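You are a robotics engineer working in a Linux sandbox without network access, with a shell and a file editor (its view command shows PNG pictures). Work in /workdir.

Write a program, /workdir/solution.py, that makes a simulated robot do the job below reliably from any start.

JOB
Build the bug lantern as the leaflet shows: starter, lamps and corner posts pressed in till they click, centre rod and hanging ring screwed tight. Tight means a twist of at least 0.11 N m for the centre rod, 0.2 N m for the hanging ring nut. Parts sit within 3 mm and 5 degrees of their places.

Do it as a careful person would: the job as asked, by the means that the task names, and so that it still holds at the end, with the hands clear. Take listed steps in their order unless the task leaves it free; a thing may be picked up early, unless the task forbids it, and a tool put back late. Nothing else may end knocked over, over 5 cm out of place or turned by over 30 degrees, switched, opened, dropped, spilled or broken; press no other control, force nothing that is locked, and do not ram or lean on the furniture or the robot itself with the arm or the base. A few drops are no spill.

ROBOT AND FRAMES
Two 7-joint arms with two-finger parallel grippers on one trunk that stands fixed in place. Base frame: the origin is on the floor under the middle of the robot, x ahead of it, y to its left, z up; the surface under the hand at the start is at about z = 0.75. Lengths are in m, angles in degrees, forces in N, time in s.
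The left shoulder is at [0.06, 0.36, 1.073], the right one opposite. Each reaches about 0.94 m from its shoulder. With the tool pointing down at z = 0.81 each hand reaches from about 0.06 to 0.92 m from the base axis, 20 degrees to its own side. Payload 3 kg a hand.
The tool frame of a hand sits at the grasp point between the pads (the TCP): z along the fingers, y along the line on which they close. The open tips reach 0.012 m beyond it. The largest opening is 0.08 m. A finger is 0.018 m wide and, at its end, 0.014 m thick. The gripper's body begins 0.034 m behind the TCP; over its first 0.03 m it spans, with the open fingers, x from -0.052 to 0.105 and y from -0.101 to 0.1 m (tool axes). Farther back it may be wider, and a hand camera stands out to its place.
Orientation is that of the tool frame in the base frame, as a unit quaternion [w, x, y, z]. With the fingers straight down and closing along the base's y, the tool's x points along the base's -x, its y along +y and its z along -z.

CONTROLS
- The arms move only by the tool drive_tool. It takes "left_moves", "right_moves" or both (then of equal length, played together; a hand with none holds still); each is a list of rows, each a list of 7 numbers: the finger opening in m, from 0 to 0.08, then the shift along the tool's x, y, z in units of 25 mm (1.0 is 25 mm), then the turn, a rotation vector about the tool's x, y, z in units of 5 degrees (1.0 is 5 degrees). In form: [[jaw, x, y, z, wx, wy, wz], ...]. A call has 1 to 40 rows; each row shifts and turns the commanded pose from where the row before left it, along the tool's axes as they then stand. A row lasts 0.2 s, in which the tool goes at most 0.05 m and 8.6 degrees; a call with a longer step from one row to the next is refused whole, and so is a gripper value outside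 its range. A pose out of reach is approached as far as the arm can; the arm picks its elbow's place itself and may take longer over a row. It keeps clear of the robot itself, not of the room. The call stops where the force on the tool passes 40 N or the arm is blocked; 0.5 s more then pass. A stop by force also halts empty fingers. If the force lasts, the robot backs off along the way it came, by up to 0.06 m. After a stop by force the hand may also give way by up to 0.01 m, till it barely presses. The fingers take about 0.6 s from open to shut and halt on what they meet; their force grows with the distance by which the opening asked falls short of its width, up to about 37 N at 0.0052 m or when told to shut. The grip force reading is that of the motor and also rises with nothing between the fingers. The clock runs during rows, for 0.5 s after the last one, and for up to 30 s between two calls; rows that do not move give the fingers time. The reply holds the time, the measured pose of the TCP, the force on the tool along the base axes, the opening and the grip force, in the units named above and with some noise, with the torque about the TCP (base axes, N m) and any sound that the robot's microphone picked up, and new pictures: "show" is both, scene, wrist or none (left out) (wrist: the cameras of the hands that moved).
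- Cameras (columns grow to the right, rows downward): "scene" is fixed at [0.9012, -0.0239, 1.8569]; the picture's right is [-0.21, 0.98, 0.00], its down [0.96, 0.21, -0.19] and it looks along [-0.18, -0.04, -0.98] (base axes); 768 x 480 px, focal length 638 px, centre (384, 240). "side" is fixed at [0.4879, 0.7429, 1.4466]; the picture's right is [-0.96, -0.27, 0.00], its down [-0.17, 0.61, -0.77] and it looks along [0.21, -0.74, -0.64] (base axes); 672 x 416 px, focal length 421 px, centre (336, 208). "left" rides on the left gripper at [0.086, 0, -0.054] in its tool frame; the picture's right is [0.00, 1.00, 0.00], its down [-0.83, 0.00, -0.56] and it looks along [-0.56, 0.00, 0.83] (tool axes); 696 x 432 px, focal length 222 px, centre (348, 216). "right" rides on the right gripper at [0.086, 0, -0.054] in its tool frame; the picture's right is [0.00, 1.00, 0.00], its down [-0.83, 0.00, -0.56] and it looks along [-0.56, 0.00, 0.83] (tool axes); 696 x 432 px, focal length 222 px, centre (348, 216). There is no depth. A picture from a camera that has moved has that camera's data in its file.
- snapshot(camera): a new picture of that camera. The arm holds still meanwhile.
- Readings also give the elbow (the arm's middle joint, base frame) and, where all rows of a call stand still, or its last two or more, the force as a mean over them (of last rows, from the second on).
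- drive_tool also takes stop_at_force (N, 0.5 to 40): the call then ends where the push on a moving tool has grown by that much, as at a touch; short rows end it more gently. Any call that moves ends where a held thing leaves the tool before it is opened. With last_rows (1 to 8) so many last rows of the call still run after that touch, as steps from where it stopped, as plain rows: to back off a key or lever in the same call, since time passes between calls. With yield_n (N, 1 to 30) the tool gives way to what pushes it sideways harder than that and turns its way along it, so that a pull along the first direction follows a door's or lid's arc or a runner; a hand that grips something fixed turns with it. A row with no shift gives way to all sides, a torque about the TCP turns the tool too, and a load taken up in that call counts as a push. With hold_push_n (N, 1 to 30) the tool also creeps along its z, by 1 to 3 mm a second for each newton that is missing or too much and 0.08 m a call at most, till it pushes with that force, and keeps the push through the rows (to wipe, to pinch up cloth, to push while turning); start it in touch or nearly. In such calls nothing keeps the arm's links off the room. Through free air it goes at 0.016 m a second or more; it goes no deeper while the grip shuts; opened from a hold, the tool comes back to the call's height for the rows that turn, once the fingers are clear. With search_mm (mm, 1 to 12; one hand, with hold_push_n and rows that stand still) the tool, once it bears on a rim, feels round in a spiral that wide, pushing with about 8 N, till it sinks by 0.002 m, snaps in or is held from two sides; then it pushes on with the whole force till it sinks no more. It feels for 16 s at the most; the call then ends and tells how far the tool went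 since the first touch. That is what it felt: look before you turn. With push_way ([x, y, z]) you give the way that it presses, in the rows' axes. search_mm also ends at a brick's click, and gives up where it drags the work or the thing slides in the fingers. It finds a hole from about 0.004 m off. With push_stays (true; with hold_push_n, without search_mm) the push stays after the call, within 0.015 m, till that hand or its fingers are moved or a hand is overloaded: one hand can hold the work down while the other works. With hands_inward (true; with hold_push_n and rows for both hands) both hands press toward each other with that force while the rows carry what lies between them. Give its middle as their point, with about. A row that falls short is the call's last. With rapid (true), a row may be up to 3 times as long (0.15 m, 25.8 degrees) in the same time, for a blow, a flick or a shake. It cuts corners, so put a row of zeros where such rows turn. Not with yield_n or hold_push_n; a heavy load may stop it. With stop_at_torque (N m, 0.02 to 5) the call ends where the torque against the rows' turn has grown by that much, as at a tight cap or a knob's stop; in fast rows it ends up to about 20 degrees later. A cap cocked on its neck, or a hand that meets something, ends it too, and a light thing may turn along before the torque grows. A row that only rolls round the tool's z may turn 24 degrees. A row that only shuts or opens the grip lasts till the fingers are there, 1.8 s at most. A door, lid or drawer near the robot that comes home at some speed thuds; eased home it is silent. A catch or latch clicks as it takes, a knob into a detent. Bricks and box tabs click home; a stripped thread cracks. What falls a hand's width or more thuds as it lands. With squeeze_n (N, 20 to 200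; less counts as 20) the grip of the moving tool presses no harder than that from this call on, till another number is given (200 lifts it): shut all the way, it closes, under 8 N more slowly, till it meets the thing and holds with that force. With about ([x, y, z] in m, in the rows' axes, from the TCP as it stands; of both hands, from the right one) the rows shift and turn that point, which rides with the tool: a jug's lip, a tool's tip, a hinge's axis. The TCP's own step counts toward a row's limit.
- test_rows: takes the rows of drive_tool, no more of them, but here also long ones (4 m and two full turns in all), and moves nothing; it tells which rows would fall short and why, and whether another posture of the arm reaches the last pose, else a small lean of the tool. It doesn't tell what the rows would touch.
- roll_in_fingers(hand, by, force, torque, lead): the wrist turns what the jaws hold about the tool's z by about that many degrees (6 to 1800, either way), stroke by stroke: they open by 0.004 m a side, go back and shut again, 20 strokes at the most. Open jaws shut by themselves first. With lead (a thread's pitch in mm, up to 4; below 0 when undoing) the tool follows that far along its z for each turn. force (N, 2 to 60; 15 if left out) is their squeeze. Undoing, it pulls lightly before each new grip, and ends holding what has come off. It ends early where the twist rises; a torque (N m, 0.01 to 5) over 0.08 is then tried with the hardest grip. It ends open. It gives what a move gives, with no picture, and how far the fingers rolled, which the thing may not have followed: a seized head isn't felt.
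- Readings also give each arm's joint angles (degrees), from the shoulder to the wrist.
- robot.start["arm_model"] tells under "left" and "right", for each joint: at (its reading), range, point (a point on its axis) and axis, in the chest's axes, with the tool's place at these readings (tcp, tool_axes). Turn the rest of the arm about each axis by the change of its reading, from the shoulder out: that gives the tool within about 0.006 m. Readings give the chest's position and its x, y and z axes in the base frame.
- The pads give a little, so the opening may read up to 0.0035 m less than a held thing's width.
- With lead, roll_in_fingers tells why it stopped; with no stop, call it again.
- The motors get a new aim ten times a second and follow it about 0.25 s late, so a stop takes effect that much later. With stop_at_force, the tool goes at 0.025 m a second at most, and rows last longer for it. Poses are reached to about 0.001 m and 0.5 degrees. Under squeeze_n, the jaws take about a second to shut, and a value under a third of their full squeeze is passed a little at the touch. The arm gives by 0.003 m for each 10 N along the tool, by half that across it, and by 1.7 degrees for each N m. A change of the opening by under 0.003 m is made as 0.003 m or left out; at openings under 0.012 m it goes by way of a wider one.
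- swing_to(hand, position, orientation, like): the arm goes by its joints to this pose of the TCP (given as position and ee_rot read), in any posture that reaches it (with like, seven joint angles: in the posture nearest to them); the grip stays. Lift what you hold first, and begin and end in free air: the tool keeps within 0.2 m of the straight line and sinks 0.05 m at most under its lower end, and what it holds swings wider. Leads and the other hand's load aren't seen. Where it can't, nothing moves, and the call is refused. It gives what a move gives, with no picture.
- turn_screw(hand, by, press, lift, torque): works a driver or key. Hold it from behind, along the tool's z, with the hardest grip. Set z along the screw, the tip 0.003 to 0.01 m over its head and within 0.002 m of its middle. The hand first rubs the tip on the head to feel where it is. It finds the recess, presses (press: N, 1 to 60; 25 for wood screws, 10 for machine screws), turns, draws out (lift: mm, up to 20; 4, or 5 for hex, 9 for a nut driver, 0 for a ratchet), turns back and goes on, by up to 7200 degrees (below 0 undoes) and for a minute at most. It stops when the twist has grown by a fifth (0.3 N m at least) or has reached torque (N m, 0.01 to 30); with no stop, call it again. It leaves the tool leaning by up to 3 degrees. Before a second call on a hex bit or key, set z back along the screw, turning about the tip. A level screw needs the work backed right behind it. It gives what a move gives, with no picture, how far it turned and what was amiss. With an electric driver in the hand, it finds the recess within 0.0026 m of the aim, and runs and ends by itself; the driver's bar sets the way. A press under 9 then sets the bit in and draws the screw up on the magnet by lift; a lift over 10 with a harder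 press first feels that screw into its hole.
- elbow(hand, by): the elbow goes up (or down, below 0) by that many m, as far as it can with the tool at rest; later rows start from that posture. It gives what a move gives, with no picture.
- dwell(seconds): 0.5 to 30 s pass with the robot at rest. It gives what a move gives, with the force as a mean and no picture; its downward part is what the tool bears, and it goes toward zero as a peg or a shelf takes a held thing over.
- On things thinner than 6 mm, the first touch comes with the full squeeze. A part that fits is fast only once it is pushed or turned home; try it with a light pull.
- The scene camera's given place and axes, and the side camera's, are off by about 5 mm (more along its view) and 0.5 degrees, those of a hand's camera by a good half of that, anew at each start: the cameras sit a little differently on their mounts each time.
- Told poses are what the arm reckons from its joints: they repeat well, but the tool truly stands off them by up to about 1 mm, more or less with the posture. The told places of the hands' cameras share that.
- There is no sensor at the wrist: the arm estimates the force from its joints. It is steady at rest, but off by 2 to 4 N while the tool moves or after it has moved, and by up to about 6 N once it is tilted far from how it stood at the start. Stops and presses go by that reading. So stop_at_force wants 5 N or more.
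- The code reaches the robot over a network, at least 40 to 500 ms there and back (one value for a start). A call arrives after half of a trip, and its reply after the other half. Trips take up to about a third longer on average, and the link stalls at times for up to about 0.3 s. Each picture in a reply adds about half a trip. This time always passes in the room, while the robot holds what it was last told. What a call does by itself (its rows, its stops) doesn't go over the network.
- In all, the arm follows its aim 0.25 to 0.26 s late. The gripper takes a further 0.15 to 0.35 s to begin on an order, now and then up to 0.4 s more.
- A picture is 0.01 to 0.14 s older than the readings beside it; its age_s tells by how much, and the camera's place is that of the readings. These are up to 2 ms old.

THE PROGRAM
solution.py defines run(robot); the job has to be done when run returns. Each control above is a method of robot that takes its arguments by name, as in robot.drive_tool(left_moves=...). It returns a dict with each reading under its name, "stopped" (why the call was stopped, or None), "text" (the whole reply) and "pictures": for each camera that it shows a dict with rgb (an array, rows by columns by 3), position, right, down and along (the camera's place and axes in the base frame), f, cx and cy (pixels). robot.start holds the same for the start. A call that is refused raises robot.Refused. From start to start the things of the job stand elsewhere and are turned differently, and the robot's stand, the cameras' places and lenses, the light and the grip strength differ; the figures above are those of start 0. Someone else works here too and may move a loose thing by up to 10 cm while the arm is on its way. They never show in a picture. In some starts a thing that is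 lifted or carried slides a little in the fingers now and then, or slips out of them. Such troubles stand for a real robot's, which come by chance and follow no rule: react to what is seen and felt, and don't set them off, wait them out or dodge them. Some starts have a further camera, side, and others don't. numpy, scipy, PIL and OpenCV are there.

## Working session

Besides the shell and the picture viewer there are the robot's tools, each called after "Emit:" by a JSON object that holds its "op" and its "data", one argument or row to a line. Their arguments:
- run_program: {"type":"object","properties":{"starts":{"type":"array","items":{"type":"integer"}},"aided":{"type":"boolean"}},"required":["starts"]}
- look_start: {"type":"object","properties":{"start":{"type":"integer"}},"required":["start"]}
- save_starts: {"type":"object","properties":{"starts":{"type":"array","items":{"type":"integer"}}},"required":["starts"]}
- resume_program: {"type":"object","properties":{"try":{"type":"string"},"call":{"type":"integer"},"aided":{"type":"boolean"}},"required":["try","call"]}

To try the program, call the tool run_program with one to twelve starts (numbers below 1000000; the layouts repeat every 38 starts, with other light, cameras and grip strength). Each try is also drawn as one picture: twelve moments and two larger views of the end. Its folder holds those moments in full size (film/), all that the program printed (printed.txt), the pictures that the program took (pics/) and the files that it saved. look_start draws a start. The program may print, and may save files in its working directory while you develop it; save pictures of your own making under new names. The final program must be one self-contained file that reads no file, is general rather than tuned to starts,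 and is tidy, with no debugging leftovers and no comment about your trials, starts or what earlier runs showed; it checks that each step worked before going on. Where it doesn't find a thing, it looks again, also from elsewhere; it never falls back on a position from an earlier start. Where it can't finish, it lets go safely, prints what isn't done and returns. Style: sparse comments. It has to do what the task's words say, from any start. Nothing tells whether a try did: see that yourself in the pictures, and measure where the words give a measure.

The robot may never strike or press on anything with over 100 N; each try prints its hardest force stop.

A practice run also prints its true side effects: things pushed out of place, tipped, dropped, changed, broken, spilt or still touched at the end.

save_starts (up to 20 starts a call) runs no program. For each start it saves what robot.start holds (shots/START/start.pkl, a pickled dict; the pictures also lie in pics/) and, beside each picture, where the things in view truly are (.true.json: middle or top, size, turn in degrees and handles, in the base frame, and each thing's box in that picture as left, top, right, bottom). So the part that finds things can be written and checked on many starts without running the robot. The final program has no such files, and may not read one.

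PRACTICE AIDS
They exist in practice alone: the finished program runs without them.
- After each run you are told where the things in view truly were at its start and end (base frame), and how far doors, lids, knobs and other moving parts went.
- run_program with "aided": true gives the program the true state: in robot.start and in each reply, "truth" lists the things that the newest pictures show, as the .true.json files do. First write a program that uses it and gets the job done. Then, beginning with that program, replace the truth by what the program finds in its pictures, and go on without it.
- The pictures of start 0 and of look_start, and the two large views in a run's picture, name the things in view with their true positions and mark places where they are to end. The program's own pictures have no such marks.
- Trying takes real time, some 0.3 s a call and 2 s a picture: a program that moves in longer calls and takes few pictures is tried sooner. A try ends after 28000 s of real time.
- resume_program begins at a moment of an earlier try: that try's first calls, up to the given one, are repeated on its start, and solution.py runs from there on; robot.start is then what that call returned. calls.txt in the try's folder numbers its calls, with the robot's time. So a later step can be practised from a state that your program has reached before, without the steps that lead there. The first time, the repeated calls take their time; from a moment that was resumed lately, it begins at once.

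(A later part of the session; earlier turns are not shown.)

```bash
cd /workdir; sed -n 231,480p src/e_plan.py
```

```text
        pose, shape, grips = part.pose, part.kind.shape, []
        half, normal = shape.high.max(0) - shape.middle, pose[:3, 1] * np.sign(pose[2, 1])
        for (k, j), sign in itertools.product(((0, 2), (2, 0)), (1, -1)):
            inward = sign * pose[:3, k]
            rim = frame(apply(pose, shape.middle) - half[k] * inward - 1.5 * normal, np.cross(normal, inward), normal, inward)
            if rim[2, 2] > 0.15 or abs(rim[2, 0]) > 0.4:
                continue
            for along, depth, (first, last), spin in itertools.product(
                    np.linspace(-1, 1, 15) * (half[j] + 2), (12, 9, 6), ((22, 42), (22, 30), (15, 30), (8, 8)), HALVES):
                edge = rim @ shift(along, 0, 0)
                path, opening = scoop(edge, 2 * half[k], depth, first, last, TABLE + 4)
                cost = abs(along) / 15 + max(0, abs(along) + 9 - half[j]) + (12 - depth) / 1.5 + (22 - first) / 2 + (42 - last) / 12
                grips.append(Grip(inv(pose) @ edge @ shift(0, 1.5, depth - 7) @ spin, Spot(along, 0, 3, HALVES), cost,
                                  spare=opening - 3, scoop=tuple(inv(pose) @ T @ spin for T in path)))
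        grips = self.ranked(hand, grips, part)
        stages = np.reshape([pose @ g.scoop[i] for g in grips for i in (1, 3, 5, 7)], (-1, 4, 4))
        costs = self.strain(hand, stages, np.repeat([g.opening for g in grips], 4), skin_of(self.bodies(part)))
        return [replace(g, cost=(g.cost + c) / 2 + 8) for g, c in zip(grips, costs.reshape(-1, 4).max(1)) if c < np.inf]

    @staticmethod
    def touches(part):
        """Ways to set the fingertips on the back of a lying part: close together at its foot, or apart along it."""
        pose, shape, grips = part.pose, part.kind.shape, []
        skin, sideways = apply(pose, shape.skin), unit(np.cross(pose[:3, 2], Z))
        for (z, gap), yaw in itertools.product(((12, 4), (61, 20), (78, 20)), range(0, 360, 30)):
            askew, point, way = abs(wrap(yaw, 180)), apply(pose, [0, 0, z]), apply(turn(Z, yaw), sideways)
            if abs(pose[2, 2]) < 0.3 and not part.kind.plate and z < 2 * shape.middle[2] and (gap < 10 or askew < 45):
                top = skin[np.linalg.norm((skin - point)[:, :2], axis=1) < gap / 2 + 18, 2].max()
                grips += [Grip(inv(pose) @ pointing([*(point - short * way)[:2], top + 3], way, -lean) @ shift(8.75, 0, -10),
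                               Spot(0, z, gap - 12, [yaw]), 55 + short + abs(lean - 45) / 5 + askew / 45)
                          for lean in (10, 30, 45, 52) for short in (0, 4, 8)]
        return grips

    def drags(self, hand, part):
        """Ways to drag a part that lies beyond any grip to where it can be gripped, or at least toward there."""
        start, points, skin = part.pose, skin_of(self.bodies(part)), apply(part.pose, part.kind.shape.skin[::8])
        tree = cKDTree(points[points[:, 2] > TABLE + self.floor(part, start) + 2, :2])
        least = np.minimum(3 if part.fallen else 8, tree.query(skin[:, :2])[0].min() + np.linspace(-1, 0 if part.fallen else 6, 8))
        right, left = self.tray.pose[1, 3] - 230, self.rack.pose[1, 3] + 230

        def hardship(T):
            ends = (apply(T @ start, np.outer([0.25, 1.75], part.kind.shape.middle)) - hand.arm.points[0])[:, :2]
            remote = np.maximum(np.linalg.norm(ends, axis=1), 750) - 100 * abs(unit(ends) @ (T @ start)[:2, 2])
            return remote.min() - np.minimum(tree.query(apply(T, skin)[:, :2])[0], 35).mean()

        touches, found, now = {}, [], hardship(UP)
        for touch in self.ranked(hand, self.touches(part), part):
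            touches.setdefault((touch.spot.z, *touch.spot.spins), touch)
        for touch in list(touches.values())[:6]:
            tool = start @ touch.tool
            moves = RNG.uniform([-70, -90, -70], [30, 90, 70], (150, 3)) * RNG.uniform(0.4, 1, (150, 3))
            if part.fallen:
                lengths = RNG.choice([-1, 1], 75) * np.geomspace(12, 120, 75)
                moves[::2] = moves[::2] * RNG.uniform(0, 0.6, (75, 1)) ** 3 + np.outer(lengths, [*start[:2, 2], 0])
            stages = np.array([dragged(tool, move) for move in moves])
            swept = skin @ stages[..., :2, :3].swapaxes(2, 3) + stages[..., None, :2, 3]
            clear = (tree.query(swept)[0].min(2) > least).all(1)
            clear &= abs(swept[:, -1, :, 1] - (left + right) / 2).max(1) < max(left - right, np.ptp([left, right, *skin[:, 1]])) / 2
            clear &= hand.arm.solve(stages[:, -1] @ tool, hand.arm.solve(tool[None])[0])[1] < 1
            moves, stages = moves[clear], stages[clear]
            tools = (stages[:, 1::3] @ above(tool, -3 - BEARING)).reshape(-1, 4, 4)
            costs = self.strain(hand, tools, np.full(len(tools), touch.opening), points)
            found += [(replace(touch, cost=touch.cost + cost / 2 + np.linalg.norm(move) / 40, drag=tuple(move)), T, now - hardship(T))
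                      for move, T, cost in zip(moves, stages[:, -1], costs.reshape(-1, 3).max(1)) if cost < np.inf]
        ways, onward = [], self.prospects(hand, part, self.reaches(part, (18, -18))) if found else []
        onward = [g for g in onward if g.spare > 6]
        for way, T, gain in sorted(found, key=lambda f: f[0].cost - f[2] / 3)[:30]:
            part.put(T @ start)
            ways += [replace(way, cost=way.cost + g.cost / 4) for g in self.ranked(hand, onward, part)[:1]]
            ways += [replace(way, cost=way.cost + 100 - gain / 3)] if gain > 8 else []
        part.put(start)
        return ways

    def ranked(self, hand, grips, part, stroke=0.0):
        """Those of the grips that the hand can take on the part, easiest first."""
        costs = self.strain(hand, np.reshape([g.at(part.pose) for g in grips], (-1, 4, 4)),
                            np.array([g.opening for g in grips]), skin_of(self.bodies()), stroke)
        others = skin_of(self.bodies(part))
        return sorted((replace(g, cost=g.cost + c) for g, c in zip(grips, costs)
                       if c < np.inf and room(others, g.at(part.pose), g.spot.width, 1) > 0), key=lambda g: g.cost)

    def picks(self, hand, part):
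        return self.ranked(hand, self.reaches(part), part) + (self.scoops(hand, part) if part.fallen and part.kind.plate else [])

    def vacancies(self, kind, holder):
        """The free seats or slots for a part of this kind, in the holder's frame."""
        seats = kind.seats if holder is self.base else SLOTS.get((holder.kind.name, kind.name), ())
        taken = [t.place for t in self.things if t.holder is holder and t.kind.name == kind.name]
        return [seat for seat in seats if all(np.linalg.norm((seat - T)[:2, 3]) > 12 for T in taken)]

    def placings(self, hand, part, grips, holder, seats=None):
        """For each grip, the easiest way to set the part into a free seat of the base or the rack, or None."""
        kind = part.kind
        seats = seats or [seat @ S for seat in self.vacancies(kind, holder) for S in kind.turns]
        ways = list(itertools.product(seats, (0, 4, 7) if kind.shape is GRID else (0,)))
        if not ways or not grips:
            return [None] * len(grips)
        gaps, points = np.repeat([g.release for g in grips], len(ways)), skin_of(self.bodies(part))
        poses, tools = np.array([above(holder.pose @ seat, early) for seat, early in ways]), np.array([g.tool for g in grips])
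        costs = np.max([self.strain(hand, (poses @ turn(Z, -angle) @ tools[:, None]).reshape(-1, 4, 4), gaps, points, lean=kind.lean)
                        for angle in (0, FIRST_TURN)[:1 + (kind.fastening == 'screw')]], 0).reshape(len(grips), -1)
        far_first = [-0.01, 0.04 * hand.side * (kind.shape is LAMP), 0]
        costs += [3 + early / 7 + holder.pose[:3, :3] @ seat[:3, 3] @ far_first for seat, early in ways]
        if holder is self.base:
            costs[:, poses[:, 2, 2] < 0] += 45 if kind.plate else np.inf
        if kind.fastening == 'press':
            costs += np.maximum(0, angle_between(abs(tools[:, :3, 2]), Z) - 20)[:, None] / 2
            costs[np.linalg.norm(tools[:, :2, 3], axis=1) > 7] = np.inf
        return [Placing(holder, *ways[row.argmin()], row.min()) if row.min() < np.inf else None for row in costs]

    def prospects(self, hand, part, grips):
        """The grips, costed by what follows: a seat, the other hand, standing the part up or just turning it round."""
        def cost(grip, placing):
            if placing and placing.cost < 45:
                return placing.cost
            ways = [12 + seated[g].cost for g in partners(part.kind, grip) if seated[g]] + ([placing.cost] if placing else [])
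            if not part.kind.plate and standing(part.kind, grip, 2) is not None:
                ways.append(25)
            return min(ways, default=50 + angle_between(grip.at(part.pose)[:3, 2], -Z) / 5 + 50 * part.kind.plate)

        astray = part.holder is None or part.pose[2, 2] < 0
        ends = end_grips(part.kind) if astray and part.kind.long else []
        seated = collections.defaultdict(bool, zip(ends, self.placings(self.other(hand), part, ends, self.base)))
        return [replace(g, cost=g.cost + cost(g, p)) for g, p in zip(grips, self.placings(hand, part, grips, self.base)) if p or astray]

    def meeting(self, giver):
        """The other hand's grip and the part's pose in which to hand the held part over; None if there are none."""
        taker, part, held = self.other(giver), giver.part, giver.grip.tool
        grips, ways = partners(part.kind, giver.grip), []
        for grip, placing in zip(grips, self.placings(taker, part, grips, self.base)):
            y, z = unit(giver.side * (grip.tool - held)[:3, 2]), -unit((grip.tool + held)[:3, 2])
            between = frame((grip.tool + held)[:3, 3] / 2, np.cross(y, z), y, z)
            ways += [(replace(grip, cost=grip.cost + placing.cost), shift(x, self.middle, TABLE + 330) @ turn(Z, yaw) @ inv(between))
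                     for x in (580, 680) for yaw in (0, 25, -25) if placing]
        if not ways:
            return None
        poses, tools, points = np.array([T for _, T in ways]), np.array([g.tool for g, _ in ways]), skin_of(self.bodies(part))
        costs = [g.cost for g, _ in ways] + sum(
            self.strain(hand, poses @ T @ shift(0, 0, -back), np.full(len(ways), 80), points) / 2
            for hand, T in ((giver, held), (taker, tools)) for back in (0, 90))
        return ways[costs.argmin()] if costs.min() < np.inf else None

    def choose_pick(self, parts):
        """The part, hand and grip that lead to a seat most easily."""
        pairs = list(itertools.product(parts, self.hands))
        ways = [(part, hand, g) for part, hand in pairs for g in self.prospects(hand, part, self.picks(hand, part))]
        if all(g.cost > 50 for _, _, g in ways):
            ways += [(part, hand, g) for part, hand in pairs if part.holder is None for g in self.drags(hand, part)]
        if not ways:
            self.failed.clear()
            raise Setback(f'there is no way to take the {parts[0].kind.name}')
        return min(ways, key=lambda way: way[2].cost)

    def grounded(self, thing, pose, within=5.0, tilt=8.0):
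        """The pose set down flat on the table or in the tray beneath it, if it is nearly so."""
        shape = thing.kind.shape
        middle = apply(pose, shape.middle)
        up = max(((pose @ S)[:3, :3] @ rest[2, :3] for rest in thing.kind.rests for S in thing.kind.turns), key=lambda up: up[2])
        if angle_between(up, Z) < tilt:
            pose = spun(pose, middle, unit(np.cross(up, Z)), angle_between(up, Z))
        in_tray = thing in self.parts and any((abs(apply(inv(t.pose), middle)[:2]) < [124, 164]).all()
                                              for t in (self.rack, self.tray) if t.known)
        drop = apply(pose, shape.skin)[:, 2].min() - TABLE - 4 * in_tray
        return above(pose, -drop * (drop < within))

    def free_places(self, hand, rest, points):
        """Poses like the given one, in every yaw, in which the hand can lay its part clear of everything, with costs."""
        part, shape, tree = hand.part, hand.part.kind.shape, cKDTree(points[points[:, 2] > TABLE + 6, :2])
        (x, right, _), left = self.tray.pose[:3, 3], self.rack.pose[1, 3]
        sites = np.array(list(itertools.product(x + np.arange(shape.radius - 100, 200, 12), np.arange(right - 144, left + 145, 12), [TABLE])))
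        far = np.maximum(np.linalg.norm((sites - hand.arm.points[0])[:, :2], axis=1) - 700, 0)
        for yaw in range(0, 360, 20):
            lying, poses = turn(Z, yaw) @ shift(-apply(rest, shape.middle)) @ rest, []
            free = tree.query(sites[:, None, :2] + apply(lying, shape.skin[::len(shape.skin) // 40])[:, :2])[0].min(1)
            merit = np.where((free > 9) & (far < 150), np.minimum(free, 45) - far / 5 + 6 * RNG.random(len(sites)), -np.inf)
            while len(poses) < 10 and merit.max() > -np.inf:
                site = sites[merit.argmax()]
                merit[np.linalg.norm(sites - site, axis=1) < 45] = -np.inf
                T = self.grounded(part, shift(site) @ lying, 100)
                fingers, body = headroom(T @ hand.grip.tool, hand.grip.release)
                poses.append(above(T, max(0, self.floor(part, T) + 2 - fingers, 8 - body)))
            costs = self.strain(hand, np.reshape(poses, (-1, 4, 4)) @ hand.grip.tool, np.full(len(poses), hand.grip.release), points)
            yield from [(T, cost) for T, cost in zip(poses, costs) if cost < np.inf][:3]

    def laying(self, hand):
        """The pose in which to set the held part down so that it is easiest to go on from there."""
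        part, points = hand.part, skin_of(self.bodies(hand.part))
        held, best = part.place, (np.inf, None)
        for rest in () if part.kind.plate else (hand.source, standing(part.kind, hand.grip, 7)):
            onward = {}
            for pose, cost in [] if rest is None else list(self.free_places(hand, rest, points)):
                part.put(self.grounded(part, pose, 100, 30))
                onward = onward or {h: self.prospects(h, part, self.reaches(part, ())) for h in self.hands}
                after = [g.cost for h in self.hands for g in self.ranked(h, onward[h], part)]
                best = min(best, (cost / 2 + min(after, default=100) + RNG.random(), pose), key=lambda way: way[0])
        part.place, part.holder = held, hand
        return best[1]

    def wrench(self, part, spot, leans, span):
        """The hand and grip for turning a started part through the span."""
        grips = [Grip(shift(0, 0, spot.z) @ spin @ turn(Y, lean) @ turn(X, 180), spot, 0.0) for spin in spot.spins for lean in leans]
        ends, ways = part.pose @ turn(Z, -span) @ np.array([g.tool for g in grips]), []
        for hand in self.hands:
            costs = self.strain(hand, ends, np.full(len(ends), grips[0].opening), skin_of(self.bodies(part)))
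            costs += apart(hand.pose, part.pose)[0] / 200
            ways += [(hand, g) for g in self.ranked(hand, [replace(g, cost=c) for g, c in zip(grips, costs)], part, span)]
        if all(g.cost == np.inf for _, g in ways):
            self.failed.clear()
            raise Setback(f'there is no way to turn the {part.kind.name}')
        return min(ways, key=lambda way: way[1].cost)

    def arm_room(self, hand, poses, joints, stance=None):
        """How far the hand and its arm stay from the other one, as that stands or at the given pose and joint angles."""
        other = self.other(hand)
        pose, angles = stance or (other.pose, other.joints)
        load = [(other.part.kind.shape, other.part.pose)] if other.part else []
        points = skin_of([(BODY, pose)] + finger_bodies(pose, other.gap) + load)[::4]
        mine, theirs = hand.arm.knuckles(joints).reshape(-1, 3), other.arm.knuckles(angles[None])[0]
        hand_to_arm = min(room(theirs.astype(np.float32), T, 80, 100 + LINK) for T in poses) - LINK
        arm_to_arm = np.linalg.norm(mine[:, None] - theirs, axis=2).min() - 2 * LINK
        if hand.part:
            carried = skin_of([(hand.part.kind.shape, T @ hand.part.place) for T in poses])[::5]
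            hand_to_arm = min(hand_to_arm, room(carried, pose, 80, 100))
        return min(hand_to_arm, arm_to_arm, cKDTree(points).query(mine)[0].min() - LINK,
                   *[room(points, T, 80, 100) for T in poses])

    def route(self, hand, goal, berth=35.0):
        """Poses that lead up, across and down to the goal, clear of everything; None if there are none."""
        points = skin_of(self.bodies(*[h.part for h in self.hands if h.part]))
        tree, load = cKDTree(points), apply(hand.part.place, hand.part.kind.shape.skin[::3]) if hand.part else np.zeros((1, 3))
        for level in max(hand.pose[2, 3], goal[2, 3]) + np.arange(0, 260, 25):
            a, b = (above(T, level - T[2, 3]) for T in (hand.pose, goal))
            first, last = hand.arm.solve(a[None], hand.joints), hand.arm.solve(b[None])
            steps = np.linspace(0, 1, 60)[:, None]
            joints = first[0] + steps * (last[0] - first[0])
            poses = hand.arm.forward(joints)[0]
            ends = [untwist(inv(P) @ T) * (miss < 2) for P, T, miss in ((poses[0], a, first[1]), (poses[-1], b, last[1]))]
            poses = np.array([P @ twist(ends[0] + s * (ends[1] - ends[0])) for P, s in zip(poses, steps)])
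            length = np.r_[0, np.cumsum([max(np.divide(apart(*pair), (44, 8))) for pair in zip(poses, poses[1:])])]
            keep = np.searchsorted(length, np.linspace(0, length[-1], int(1.25 * length[-1]) + 2) - 1e-9)
            poses, joints = poses[keep], joints[keep]
            if (tree.query(np.vstack([apply(T, load) for T in poses]), distance_upper_bound=30)[0].min() > 22
                    and tree.query(hand.arm.knuckles(joints), distance_upper_bound=LINK + 30)[0].min() > LINK + 15
                    and all(room(points, T, 80, 20) >= 20 for T in poses)):
                joints = np.vstack([joints, hand.arm.solve(goal[None], joints[-1])[0]])
                return [*poses, goal] if self.arm_room(hand, [*poses[1:], goal], joints[1:]) > berth else None
        return None
```

```bash
cd /workdir; sed -n 1,320p src/f_job.py
```

```text
# ---------------------------------------------------------------- the job

STEPS = {'centre rod': 1, 'starter': 1, 'lamp': 2, 'wire grid': 2, 'corner post': 4, 'guard panel': 4, 'roof': 1,
         'hanging ring': 1}
AREA, TRAY_AREA, LEAFLET_AREA = (560, 1000, -600, 640), (620, 860, -500, 600), (880, 1150, -300, 400)
LOOKOUTS = ((650, 280), (800, 330), (730, 90))

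# How far a part may have slid in the fingers, along and round the tool's axes: hardly, a little, a lot.
SLIDES = ([1.2, 0.4, 1.2, 0.6, 1.2, 0.6], [4, 0.7, 6, 1, 7, 1], [6, 2, 8, 6, 14, 8])


def around(pose):
    x, y = pose[:2, 3]
    return x - 150, x + 150, y - 150, y + 150


class Job(Planner):
    def __init__(self, robot):
        names = ['base', 'rack', 'tray', 'leaflet'] + [name for name, count in STEPS.items() for _ in range(count)]
        super().__init__([Hand(robot, 'left'), Hand(robot, 'right')], [Thing(KINDS[name]) for name in names])
        self.robot, self.wholes, self.shaken = robot, {}, False
        for (holder, name), slots in SLOTS.items():
            for part, slot in zip(self.all(name), slots):
                part.holder, part.place = getattr(self, holder), slot

    def all(self, name):
        return [part for part in self.parts if part.kind.name == name]

    # ------------------------------------------------------------ seeing

    def whole(self, thing):
        """The thing's kind, with whatever stands in it as part of its shape."""
        contents = [(part.kind.shape, part.place) for part in self.parts if part.holder is thing]
        key = [place.tobytes() for _, place in contents]
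        if contents and self.wholes.get(thing, (None,))[0] != key:
            self.wholes[thing] = key, replace(thing.kind, shape=joined([(thing.kind.shape, UP)] + contents))
        return self.wholes[thing][1] if contents else thing.kind.fallen if thing.fallen else thing.kind

    def look(self, hand):
        view = hand.look()
        view.blockers += self.other(hand).bodies()
        log_view(self, hand, view)  # dev
        return view

    def refit(self, thing, views):
        """Corrects the pose of a resting thing from the pictures. Returns how well it shows there."""
        pose, credit = track(self.whole(thing), thing.pose, views, self.bodies(thing))
        log_fit(self, thing, pose, credit)  # dev
        if credit > CREDIT:
            thing.put(self.grounded(thing, pose, 4, 3) if thing.fallen else pose)
        return credit

    def showing(self, part, views):
        """How well a part shows in its seat or slot."""
        credit = max(settle(part.kind, part.pose, [view], self.bodies(part), 1.2, 1.2, 0.8)[1] for view in views)
        note('  showing', part.kind.name, '%.2f' % credit, versus(part.kind, part.pose))  # dev
        return credit

    @staticmethod
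    def right_way_up(thing, pose):
        """Both ends of some parts look the same. The top is the upper end, or else the one that toppled away."""
        was = thing.pose if thing.known else pose
        toppled = (apply(pose, thing.kind.shape.middle) - was[:3, 3]) * [1, 1, 0] * (abs(was[2, 2]) > 0.7)
        thing.tumbled |= bool(abs(pose[2, 2]) < 0.7)
        return max((pose @ S for S in thing.kind.turns), key=lambda T: round(T[:3, 2] @ (was[:3, 2] + toppled / 100), 1))

    def seek(self, thing, views, region=AREA, least=CREDIT, tries=3):
        """Searches the pictures for a thing that shows better than `least`. Returns whether it was found."""
        kind, others = self.whole(thing), self.bodies(thing)
        rivals = [self.rack, self.tray] if thing in (self.rack, self.tray) else self.all(kind.name)
        taken, best = [t.pose for t in rivals if t is not thing and t.known], (None, least)
        homes = [(holder, seat) for holder in (self.base, self.rack, self.tray) if thing.fallen for seat in self.vacancies(kind, holder)]
        hints = [holder.pose @ seat for holder, seat in homes] + ([thing.pose] if thing.fallen and thing.known else [])
        hints = [T for T in hints if region[2] < T[1, 3] < region[3]]
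        for _ in range(tries):
            pose, credit = search(kind, views, region, others, taken, hints)
            if pose is not None and thing is self.base:
                A, B = sorted((pose @ S for S in HALVES), key=lambda T: thing.known and apart(T, thing.pose)[1])
                about_turn = contrast(kind.shape, A, B, views, others) < -0.25 * thing.known
                pose, credit = settle(kind, B if about_turn else A, views, others, 1)
            log_fit(self, thing, pose, credit, 'seek')  # dev
            best = (pose, credit) if credit > best[1] else best
            if best[1] > GOOD + 0.05:
                break
        if best[0] is None:
            return False
        pose = self.right_way_up(thing, best[0])
        thing.put(pose if thing.fallen else self.grounded(thing, pose))
        self.refit(thing, views)
        for holder, slot in homes:
            if holder is not self.base and alike(kind, thing.pose, holder.pose @ slot, 7, 16):
                thing.holder, thing.place, thing.fallen = holder, slot, False
        return True

    def look_from(self, hand, x, y, height=240, way=-X):
        shoulder = hand.arm.points[0][:2]
        reach = np.array([x, y]) - shoulder
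        hand.jaw = hand.jaw if hand.part else 80
        self.travel(hand, pointing([*(shoulder + reach * min(1, 725 / np.linalg.norm(reach))), TABLE + height], way, 0))
        return self.look(hand)

    def look_round(self, offset=0.0):
        views = []
        for hand in self.hands:
            if not hand.part:
                views += [self.look_from(hand, x + offset, self.middle + hand.side * (y + offset)) for x, y in LOOKOUTS]
                self.park(hand)
        return views

    def survey(self):
        first = [View(self.robot.start['pictures'][hand.name], hand.camera, hand.gap) for hand in self.hands]
        for view in first:
            calibrate([view])
        if self.seek(self.base, first, tries=1):
            self.middle = self.base.pose[1, 3]
        views = self.look_round() + first
        if not self.seek(self.base, views):
            self.require(self.base)
        for hand in self.hands:
            calibrate([view for view in views if view.source is hand.camera], self.base.pose)
        self.refit(self.base, views)
        log_mounts(self)  # dev
        roof, = self.all('roof')
        self.seek(roof, views)
        for thing in (self.rack, self.tray):
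            if not self.seek(thing, views, TRAY_AREA):
                self.require(thing)
        self.middle = (self.rack.pose[1, 3] + self.tray.pose[1, 3]) / 2
        self.seek(self.leaflet, views, LEAFLET_AREA)
        loose = [roof] + self.all('lamp') + self.all('starter') + self.all('hanging ring')
        for part in [part for part in loose if not self.seek(part, views)]:
            self.find(part)

    def tune(self, hand):
        """Calibrates the hand's camera on the base, seen from all round."""
        x, y = self.base.pose[:2, 3]
        views = [self.look_from(hand, x, y, height, way) for way, height in ((-X, 190), (Y, 120), (X, 190), (-Y, 120))
                 if hand.arm.solve(pointing([x, y, TABLE + height], way, 0)[None])[1][0] < 1]
        self.confirm(self.base, views[-1:])
        calibrate(views, self.base.pose)
        log_mounts(self)  # dev
        self.park(hand)

    def look_about(self, hand, thing):
        x, y = thing.pose[:2, 3]
        stands = [(-40, -70, -X), (30, 70, -X), (-20, 20, hand.side * Y), (-20, -20, -hand.side * Y)]
        return [self.look_from(hand, x + dx, y + dy, 240, way) for dx, dy, way in stands[:4 if thing.fallen else 2]]

    def find(self, thing, least=CREDIT):
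        """Looks for a thing round its last place, and then all over the table. Returns whether it was found."""
        if thing.known:
            hand = min(self.hands, key=lambda h: (bool(h.part), h.side * (self.middle - thing.pose[1, 3])))
            if self.seek(thing, self.look_about(hand, thing), around(thing.pose), max(least, GOOD - 0.1)):
                return True
        return any(self.seek(thing, self.look_round(offset), AREA, least) for offset in (-30, 30))

    def require(self, thing):
        if not self.find(thing):
            thing.place = None if thing in self.parts else thing.place
            raise Missing(f'the {thing.kind.name} is nowhere to be seen')

    def look_again(self, part):
        """Finds a part afresh. One that stood in a slot or seat is taken to be there unless it shows elsewhere."""
        holder, place, part.fallen = part.holder, part.place, part.holder is None and part in self.parts
        self.require(holder or part)
        x, y = part.pose[:2, 3]
        if holder and self.showing(part, [self.look_from(self.hands[int(y < self.middle)], x, y, 270)]) < GOOD:
            part.fallen = True
            if not self.find(part, GOOD) or alike(part.kind, part.pose, holder.pose @ place, 7, 10):
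                part.holder, part.place, part.fallen = holder, place, False

    def confirm(self, thing, views):
        """Makes sure that a thing is still where it was seen, and finds it if it is not."""
        outer = thing.holder or thing
        before, credit = outer.pose, self.refit(outer, views)
        if credit < GOOD or (thing is not outer and self.showing(thing, views) < GOOD):
            if not self.seek(outer, views, around(before), max(CREDIT, credit + 0.05), 1) and credit < CREDIT:
                self.require(outer)
                raise Setback(f'the {outer.kind.name} was not where it had been')
        if not alike(outer.kind, before, outer.pose, 15, 15):
            raise Setback(f'the {outer.kind.name} had moved')

    def sight(self, hand, views):
        """Measures how the part lies in the fingers."""
        part, best = hand.part, (0.15, hand.part.pose, 0)
        shape, others = part.kind.shape, self.bodies(part)
        for k, sigma in enumerate(SLIDES):
            if k < 2 or best[0] < 0.45:
                pose, quality, _ = fit(shape, hand.pose @ hand.taken, views, others, sigma, hand.pose)
                log_sight(self, hand, k, pose, quality)  # dev
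                best = max(best, (quality - 0.05 * k, pose, k), key=lambda f: f[0])
        slide = untwist(inv(hand.pose) @ best[1] @ inv(hand.taken))
        slide[1::2] *= 0.35 if part.kind.plate and best[2] < 2 else 1  # the pads keep a plate in their plane
        part.place = twist(slide) @ hand.taken
        hand.taken = part.place if best[2] else hand.taken
        hand.grip = replace(hand.grip, tool=inv(part.place))

    def register(self, view, thing):
        """Corrects the view's own pose so that it shows the thing where the other hand's camera saw it."""
        seen, credit = settle(self.whole(thing), thing.pose, [view], self.bodies(thing), 1.5, 0.5)
        note('  watcher', untwist(inv(thing.pose) @ seen), round(credit, 2))  # dev
        if credit > CREDIT:
            view.tool = thing.pose @ inv(seen) @ view.tool

    def measure(self, hand, watcher, holder):
        """Measures the held part and its future holder against each other."""
        own, *side = (self.look(h) for h in (hand, watcher) if h)
        if hand.part.kind.shape is ROOF:  # it hides the lantern from its own hand's camera
            self.sight(hand, [own])
            for view in side:
                self.register(view, hand.part)
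                self.confirm(holder, [view])
        else:
            self.confirm(holder, [own])
            for view in side:
                self.register(view, holder)
            self.sight(hand, [own] + side)

    # ------------------------------------------------------------ moving

    def travel(self, hand, goal):
        path = self.route(hand, goal)
        if path is None:
            self.park(self.other(hand))
            path = self.route(hand, goal)
        if path is None:
            self.failed.append((hand, goal))
            raise Setback(f'the {hand.name} hand has no free way')
        hand.move(*path, still=2)
        if apart(hand.pose, goal)[0] > 6:
            hand.swing(goal)

    def park(self, hand):
        path = self.route(hand, pointing([500, self.middle / 2 + hand.side * 500, TABLE + 290], -X, 0), 0.0)
        if path:
            hand.move(*path)

    def watcher(self, worker, goals):
        """Brings the other hand's camera to where it sees the lantern from the side. Returns that hand, or None."""
        hand, centre = self.other(worker), self.base.pose[:3, 3]
        ways = [apply(turn(Z, -hand.side * angle), -X) for angle in (60, 85, 35, 110)]
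        stands = [pointing(centre + r * way + 200 * Z, way, 30) for r in (230, 290) for way in ways]
        work, crosswise = worker.arm.solve(np.array(goals), worker.joints)[0], unit(goals[0][:2, 1])

        def drawback(stand):
            offset = (stand[:3, 3] - centre)[:2]
            return 0.5 / (abs(unit(offset) @ crosswise) + 0.2) + np.linalg.norm(offset) / 200 + 0.3 * (apart(stand, hand.pose)[0] > 25)

        for stand in sorted(stands, key=drawback):
            joints, miss = hand.arm.solve(stand[None])
            if miss[0] < 1 and self.arm_room(worker, goals, work, (stand, joints[0])) > 35:
                if apart(stand, hand.pose)[0] < 25:
                    return hand
                path = self.route(hand, stand)
                if path:
                    hand.jaw = 80
                    hand.move(*path, still=2)
                    return hand
        self.park(hand)
        return None

    # ------------------------------------------------------------ taking

    def hover(self, hand, part, grip):
        over = above(grip.at(part.pose), HOVER)
        hand.jaw = 80 if room(skin_of(self.bodies()), over, 80) > 8 else grip.opening
        self.travel(hand, over)
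        return self.look(hand)

    def approach(self, hand, part, grip):
        log_pick(self, hand, part, grip)  # dev
        views = [self.hover(hand, part, grip)]
        if part.holder is None and track(self.whole(part), part.pose, views, self.bodies(part))[1] < GOOD + 0.05:
            views = self.look_about(hand, part) + [self.hover(hand, part, grip)]
        self.confirm(part, views)

    @staticmethod
    def shut_on(hand, grip):
        """Shuts the jaws. Returns whether they stand as far apart as the part is wide."""
        hand.open(0)
        width = grip.spot.width
        return max(0.55 * width, width - 4.2) < hand.gap < width + 1.8 + abs(grip.skew) / 6 + 6 * bool(grip.scoop)

    @staticmethod
    def take(hand, part, grip, goal):
        error = twist(untwist(inv(hand.pose) @ goal) * [1, 0, 1, 0, 1, 0])
        hand.source, hand.taken = part.pose, error @ inv(grip.tool)
        hand.part, hand.grip = part, Grip(inv(hand.taken), grip.spot, 0.0)
        part.place, part.holder, part.fallen = hand.taken, hand, False

    def seize(self, hand, part, grip):
        goal, name = grip.at(part.pose), part.kind.name
        if not self.ranked(hand, [grip], part):
            raise Setback(f'the {name} lies otherwise than it seemed to')
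        self.failed.append((hand, goal))
        if hand.falls_short([above(goal, 45), goal]):
            raise Setback(f'the {name} is out of reach')
        hand.open(grip.opening)
        hand.move(above(goal, 45))
        arrived = hand.lower(goal, 0, 2.5, 8) < 2.5
        if arrived and grip.scoop:
            *path, goal = (part.pose @ T for T in grip.scoop[1:])
            hand.move(*path, goal, stride=6)
        if not (arrived and self.shut_on(hand, grip)):
            note('bad grip', hand.jaw, hand.gap)  # dev
            hand.open(grip.opening)
            hand.lift(HOVER)
            self.look_again(part)
            raise Setback(f'the jaws missed the {name}')
        self.failed.pop()
        self.take(hand, part, grip, goal)

    def hand_over(self, giver, grip, pose):
        taker, part, back = self.other(giver), giver.part, shift(0, 0, -90)
        note('HAND OVER', part.kind.name, giver.name, grip_text(grip), brief(pose))  # dev
        self.travel(giver, pose @ giver.grip.tool)
        self.sight(giver, [self.look(giver)])
        taker.jaw, path = 80, self.route(taker, part.pose @ grip.tool @ back, 15)
```

```bash
cd /workdir; sed -n 321,630p src/f_job.py
```

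```text
        self.failed.append((taker, pose @ grip.tool))
        if path is None:
            raise Setback(f'the {taker.name} hand has no free way')
        taker.move(*path, still=2)
        self.sight(giver, [self.look(giver), self.look(taker)])
        goal = part.pose @ grip.tool
        if not apart_on(part.kind, giver.grip, grip):
            raise Setback(f'the {part.kind.name} has shifted in the fingers')
        taker.open(grip.opening)
        taker.move(goal @ shift(0, 0, -35))
        if taker.move(goal, stop_at_force=10) or not self.shut_on(taker, grip):
            taker.open(grip.opening)
            taker.move(goal @ back)
            raise Setback(f'the {taker.name} hand missed the {part.kind.name}')
        self.failed.pop()
        self.take(taker, part, grip, goal)
        taker.source, giver.part = giver.source, None
        giver.open(giver.grip.opening)
        giver.move(giver.pose @ back)
        self.park(giver)

    def drag(self, hand, part, grip):
        goal = grip.at(part.pose)
        hand.open(grip.opening)
        hand.move(above(goal, 20))
        hand.lower(goal, 12, 0)
        stages, pressing = dragged(goal, grip.drag), above(hand.pose, -BEARING)
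        hand.move(pressing, *[T @ pressing for T in stages], stride=5)
        part.put(stages[-1] @ part.pose)
        hand.move(shift(-30 * unit(hand.pose[:2, 2]), 70) @ hand.pose)
        note('DRAGGED', np.round(grip.drag), versus(part.kind, part.pose))  # dev
        self.require(part)

    def let_go(self, hand, holder=None):
        hand.part.put(hand.part.pose, holder)
        hand.part = None
        hand.open(hand.grip.release)

    def lay_down(self, hand):
        """Moves the held part to a resting place from which it is easier to take."""
        part = hand.part
        hand.lift(max(0, 30 + self.floor(part, hand.source) - self.floor(part, part.pose)))
        self.sight(hand, [self.look(hand)])
        pose = self.laying(hand)
        if pose is None:
            self.failed.clear()
            raise Setback(f'there is no place to lay the {part.kind.name}')
        goal = pose @ hand.grip.tool
        note('LAY', part.kind.name, brief(pose))  # dev
        self.travel(hand, above(goal, 25))
        self.sight(hand, [self.look(hand)])
        goal = pose @ hand.grip.tool
        hand.move(above(goal, 12))
        hand.lower(goal, 0, 3)
        self.let_go(hand)
        part.put(self.grounded(part, pose, 100, 30))
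        hand.open(hand.grip.opening)
        hand.lift(60)
        self.require(part)

    # ------------------------------------------------------------ fitting

    def line_up(self, hand, watcher, placing):
        """Brings the held part just over its seat. Returns the tool's pose for letting go."""
        part = hand.part
        for _ in range(3):
            self.measure(hand, watcher, placing.holder)
            goal = above(placing.holder.pose @ placing.seat, placing.early) @ inv(part.place)
            if not self.placings(hand, part, [hand.grip], placing.holder, [placing.seat])[0]:
                raise Setback(f'the {part.kind.name} has shifted in the fingers')
            sideways, angle = np.linalg.norm((goal - hand.pose)[:2, 3]), apart(goal, hand.pose)[1]
            note('  line up', (goal - hand.pose)[:3, 3], round(angle, 1))  # dev
            over = above(goal, part.kind.depth + 8 - placing.early)
            hand.move(over, still=2)
            if max(apart(over, hand.pose)) > 3:
                self.failed.append((hand, goal))
                raise Setback(f'the seat of the {part.kind.name} is out of reach')
            if sideways < 2.5 and angle < 2:
                break
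        return goal

    @staticmethod
    def enter(hand, goal, placing, fastening):
        """Lowers the held part into its seat and makes it fast there. Returns whether that worked."""
        part, clicks, idle = hand.part, hand.clicks, hand.force
        beyond, slack = 0 if placing.early else 3, 5 if fastening == 'press' else min(2.7, 0.55 * part.kind.depth)
        short = hand.lower(goal, beyond, slack)
        note('  lowered', round(short, 1))  # dev
        if short > slack and hand.clicks == clicks:
            hand.feel()
            short = hand.lower(above(hand.pose, (goal - hand.pose)[2, 3]), beyond, slack)
            note('  felt', round(short, 1), (hand.pose - goal)[:2, 3])  # dev
        if short > slack:
            return False
        if fastening == 'press':
            hand.press(clicks, idle)
            note('  pressed', hand.clicks - clicks)  # dev
            return hand.clicks > clicks or hand.tug()
        if fastening == 'screw':
            hand.move(*[spun(above(hand.pose, -1), part.pose[:3, 3], Z, -a) for a in np.linspace(0, FIRST_TURN, 13)])
        return True

    def turn_over(self, hand):
        """Takes the held part's other end to be its foot."""
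        hand.part.place = hand.taken = hand.part.place @ hand.part.kind.turns[-1]
        hand.grip = replace(hand.grip, tool=inv(hand.taken))
        self.failed.clear()

    def insert(self, hand, placing):
        part, kind, holder = hand.part, hand.part.kind, placing.holder
        fastening = kind.fastening if holder is self.base else 'loose'
        end = placing.seat @ turn(Z, -FIRST_TURN * (fastening == 'screw'))
        goals = [holder.pose @ seat @ inv(part.place) for seat in (placing.seat, end)]
        log_placing(self, hand, placing)  # dev
        self.travel(hand, above(goals[0], kind.depth + 20))
        watcher = self.watcher(hand, goals) if holder is self.base else None
        for attempt in range(3):
            goal = self.line_up(hand, watcher, placing)
            if self.enter(hand, goal, placing, fastening):
                break
            hand.lift(max(8, (goal - hand.pose)[2, 3] + kind.depth + 8))
        else:
            self.failed.append((hand, goal))
            if kind.shape is POST and part.tumbled:
                self.turn_over(hand)
            raise Setback(f'the {kind.name} does not go in')
        self.let_go(hand, holder)
        part.place, part.turned, part.twists = end, FIRST_TURN, ()
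        hand.lift(45)
        if self.showing(part, [self.look(h) for h in (hand, watcher) if h]) < CREDIT:
            self.look_again(part)
        part.done = part.holder is self.base and fastening != 'screw'
        note('DONE' if part.holder is self.base else 'BACK', kind.name)  # dev

    def centre_on(self, hand, part):
        """Looks at the lantern from the opposite side as well, so that the camera's errors cancel out."""
        first = self.base.pose
        hand.roll(STROKE)
        self.confirm(part, [self.look(hand)])
        hand.roll(-STROKE)
        note('  two sides', (first - self.base.pose)[:3, 3])  # dev
        self.base.put(shift((first - self.base.pose)[:3, 3] / 2) @ self.base.pose)

    def run_down(self, hand, part):
        """Turns the held part stroke by stroke until it is nearly home."""
        while True:
            angle = min(STROKE, FREE_RUN - part.turned)
            part.turned += angle
            hand.roll(angle)
            if part.turned >= FREE_RUN:
                return
            part.put(part.pose, self.base)
            hand.open(16 if part.kind.shape is ROD else 44)
            hand.drive([np.r_[0, 0, PITCH * STROKE / 360, 0, 0, 0]])
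            hand.roll(-STROKE)
            hand.open(0)
            part.put(part.pose, hand)

    @staticmethod
    def snug(hand, part, span):
        """Turns the held part on in small steps. The twist is what the torque drops by as the jaws open."""
        for _ in range(int(span / NUDGE)):
            hand.open(0)
            part.turned += NUDGE
            hand.move(spun(hand.pose, hand.pose[:3, 3], Z, -NUDGE), still=2)
            held = hand.torque[2]
            hand.open(hand.grip.release)
            part.twists += (held - hand.torque[2],)
            note('  TWIST', part.turned, round(part.twists[-1], 2), dev_turns())  # dev
            if part.tight:
                part.done = True
                return

    def tighten(self, part):
        """Screws a started part on. The rod's tip is too thin for the last turn, so that is done at its hub."""
        running, (top, hub, *_) = part.turned < FREE_RUN, part.kind.spots
        if running:
            spot, leans, span = top, [0], STROKE
        elif part.kind.shape is ROD:
            spot, leans, span = hub, [45, -45, 52, -52], 3 * NUDGE
        else:
            spot, leans, span = top, [0], 6 * NUDGE
        hand, grip = self.wrench(part, spot, leans, span)
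        self.park(self.other(hand))
        self.approach(hand, part, grip)
        if running:
            self.centre_on(hand, part)
        self.seize(hand, part, grip)
        try:
            if running:
                self.run_down(hand, part)
            else:
                self.snug(hand, part, span)
        finally:
            self.let_go(hand, self.base)
            part.place = above(part.kind.seats[0], -min(THREAD, PITCH * part.turned / 360)) @ turn(Z, yaw_of(part.place))
            hand.lift(45)

    def draw_in_base(self):
        """Slides the base to the near end of the gap between the trays, where both hands reach all of it."""
        middle = (self.rack.pose[:3, 3] + self.tray.pose[:3, 3]) / 2
        pose = self.base.pose
        goal = shift(middle[0] - 55, middle[1], pose[2, 3]) @ turn(Z, 90 * round(yaw_of(pose) / 90))
        if np.linalg.norm((goal - pose)[:2, 3]) < 20:
            return
        ways = [(hand, g) for hand in self.hands for g in self.picks(hand, self.base)]
        hand, grip = min(ways, key=lambda way: way[1].cost)
        self.approach(hand, self.base, grip)
        self.seize(hand, self.base, grip)
        end = goal @ inv(self.base.place)
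        try:
            hand.move(shift((hand.pose - end)[0, 3], 0, 0) @ end, end, stride=12)
        finally:
            self.let_go(hand)
            self.base.put(self.grounded(self.base, self.base.pose))
            hand.lift(60)
        self.confirm(self.base, [self.look(hand)])

    def put_in(self, hand, holder):
        """Sets the held part into the base or the rack. Returns whether there was a way to."""
        placing, = self.placings(hand, hand.part, [hand.grip], holder)
        if placing:
            self.insert(hand, placing)
        return bool(placing)

    def carry_on(self, hand):
        """Fits the held part, or moves it on to where it is easier to take."""
        if not self.put_in(hand, self.base):
            meeting = self.meeting(hand)
            if meeting:
                self.hand_over(hand, *meeting)
            elif not self.put_in(hand, self.rack):
                self.lay_down(hand)

    def advance(self, name):
        """Takes the next step toward fitting the parts of this name."""
        parts = [part for part in self.all(name) if not part.done]
        for hand in self.hands:
            if hand.part:
                return self.carry_on(hand)
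        if parts[0].holder is self.base:
            return self.tighten(parts[0])
        if not any(part.known for part in parts):
            self.require(parts[0])
        part, hand, grip = self.choose_pick([part for part in parts if part.known])
        self.approach(hand, part, grip)
        (self.drag if grip.drag else self.seize)(hand, part, grip)

    def take_stock(self):
        """After a setback: looks for what has left the fingers."""
        for hand in self.hands:
            hand.drive([], 2)
            part = hand.part
            if part and hand.gap < 1.2:
                part.put(part.pose)
                hand.part, part.fallen = None, True
                hand.open(30)
                self.require(part)

    def persist(self, step, done=lambda: True, setbacks=14):
        for _ in range(40):
            try:
                if self.shaken:
                    self.take_stock()
                    self.shaken = False
                step()
                if done():
                    return
            except (Setback, self.robot.Refused) as setback:
                note(f'SETBACK: {setback}')  # dev
                self.shaken, setbacks = True, setbacks - (4 if isinstance(setback, Missing) else 1)
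                if setbacks <= 0:
                    raise
        raise Setback('a step does not come to an end')

    def build(self):
        self.persist(self.survey, setbacks=6)
        self.persist(self.draw_in_base)
        for hand in self.hands:
            self.persist(lambda: self.tune(hand))
        for name, count in STEPS.items():
            for left in reversed(range(count)):
                self.persist(lambda: self.advance(name), lambda: sum(not part.done for part in self.all(name)) <= left)

    def withdraw(self):
        for hand in self.hands:
            with contextlib.suppress(Setback, self.robot.Refused):
                if hand.part and not self.put_in(hand, self.rack):
                    self.lay_down(hand)
            with contextlib.suppress(Setback, self.robot.Refused):
                if hand.part:
                    hand.lower(above(hand.pose, TABLE + 15 - hand.pose[2, 3]), 0, 3)
                    self.let_go(hand)
                self.park(hand)


def run(robot):
    job = Job(robot)
    try:
        job.build()
    except (Setback, robot.Refused) as setback:
        undone = [part.kind.name for part in job.parts if not part.done]
        print(f'Stopped: {setback}. Not fitted: {", ".join(undone)}.')
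    job.withdraw()
```

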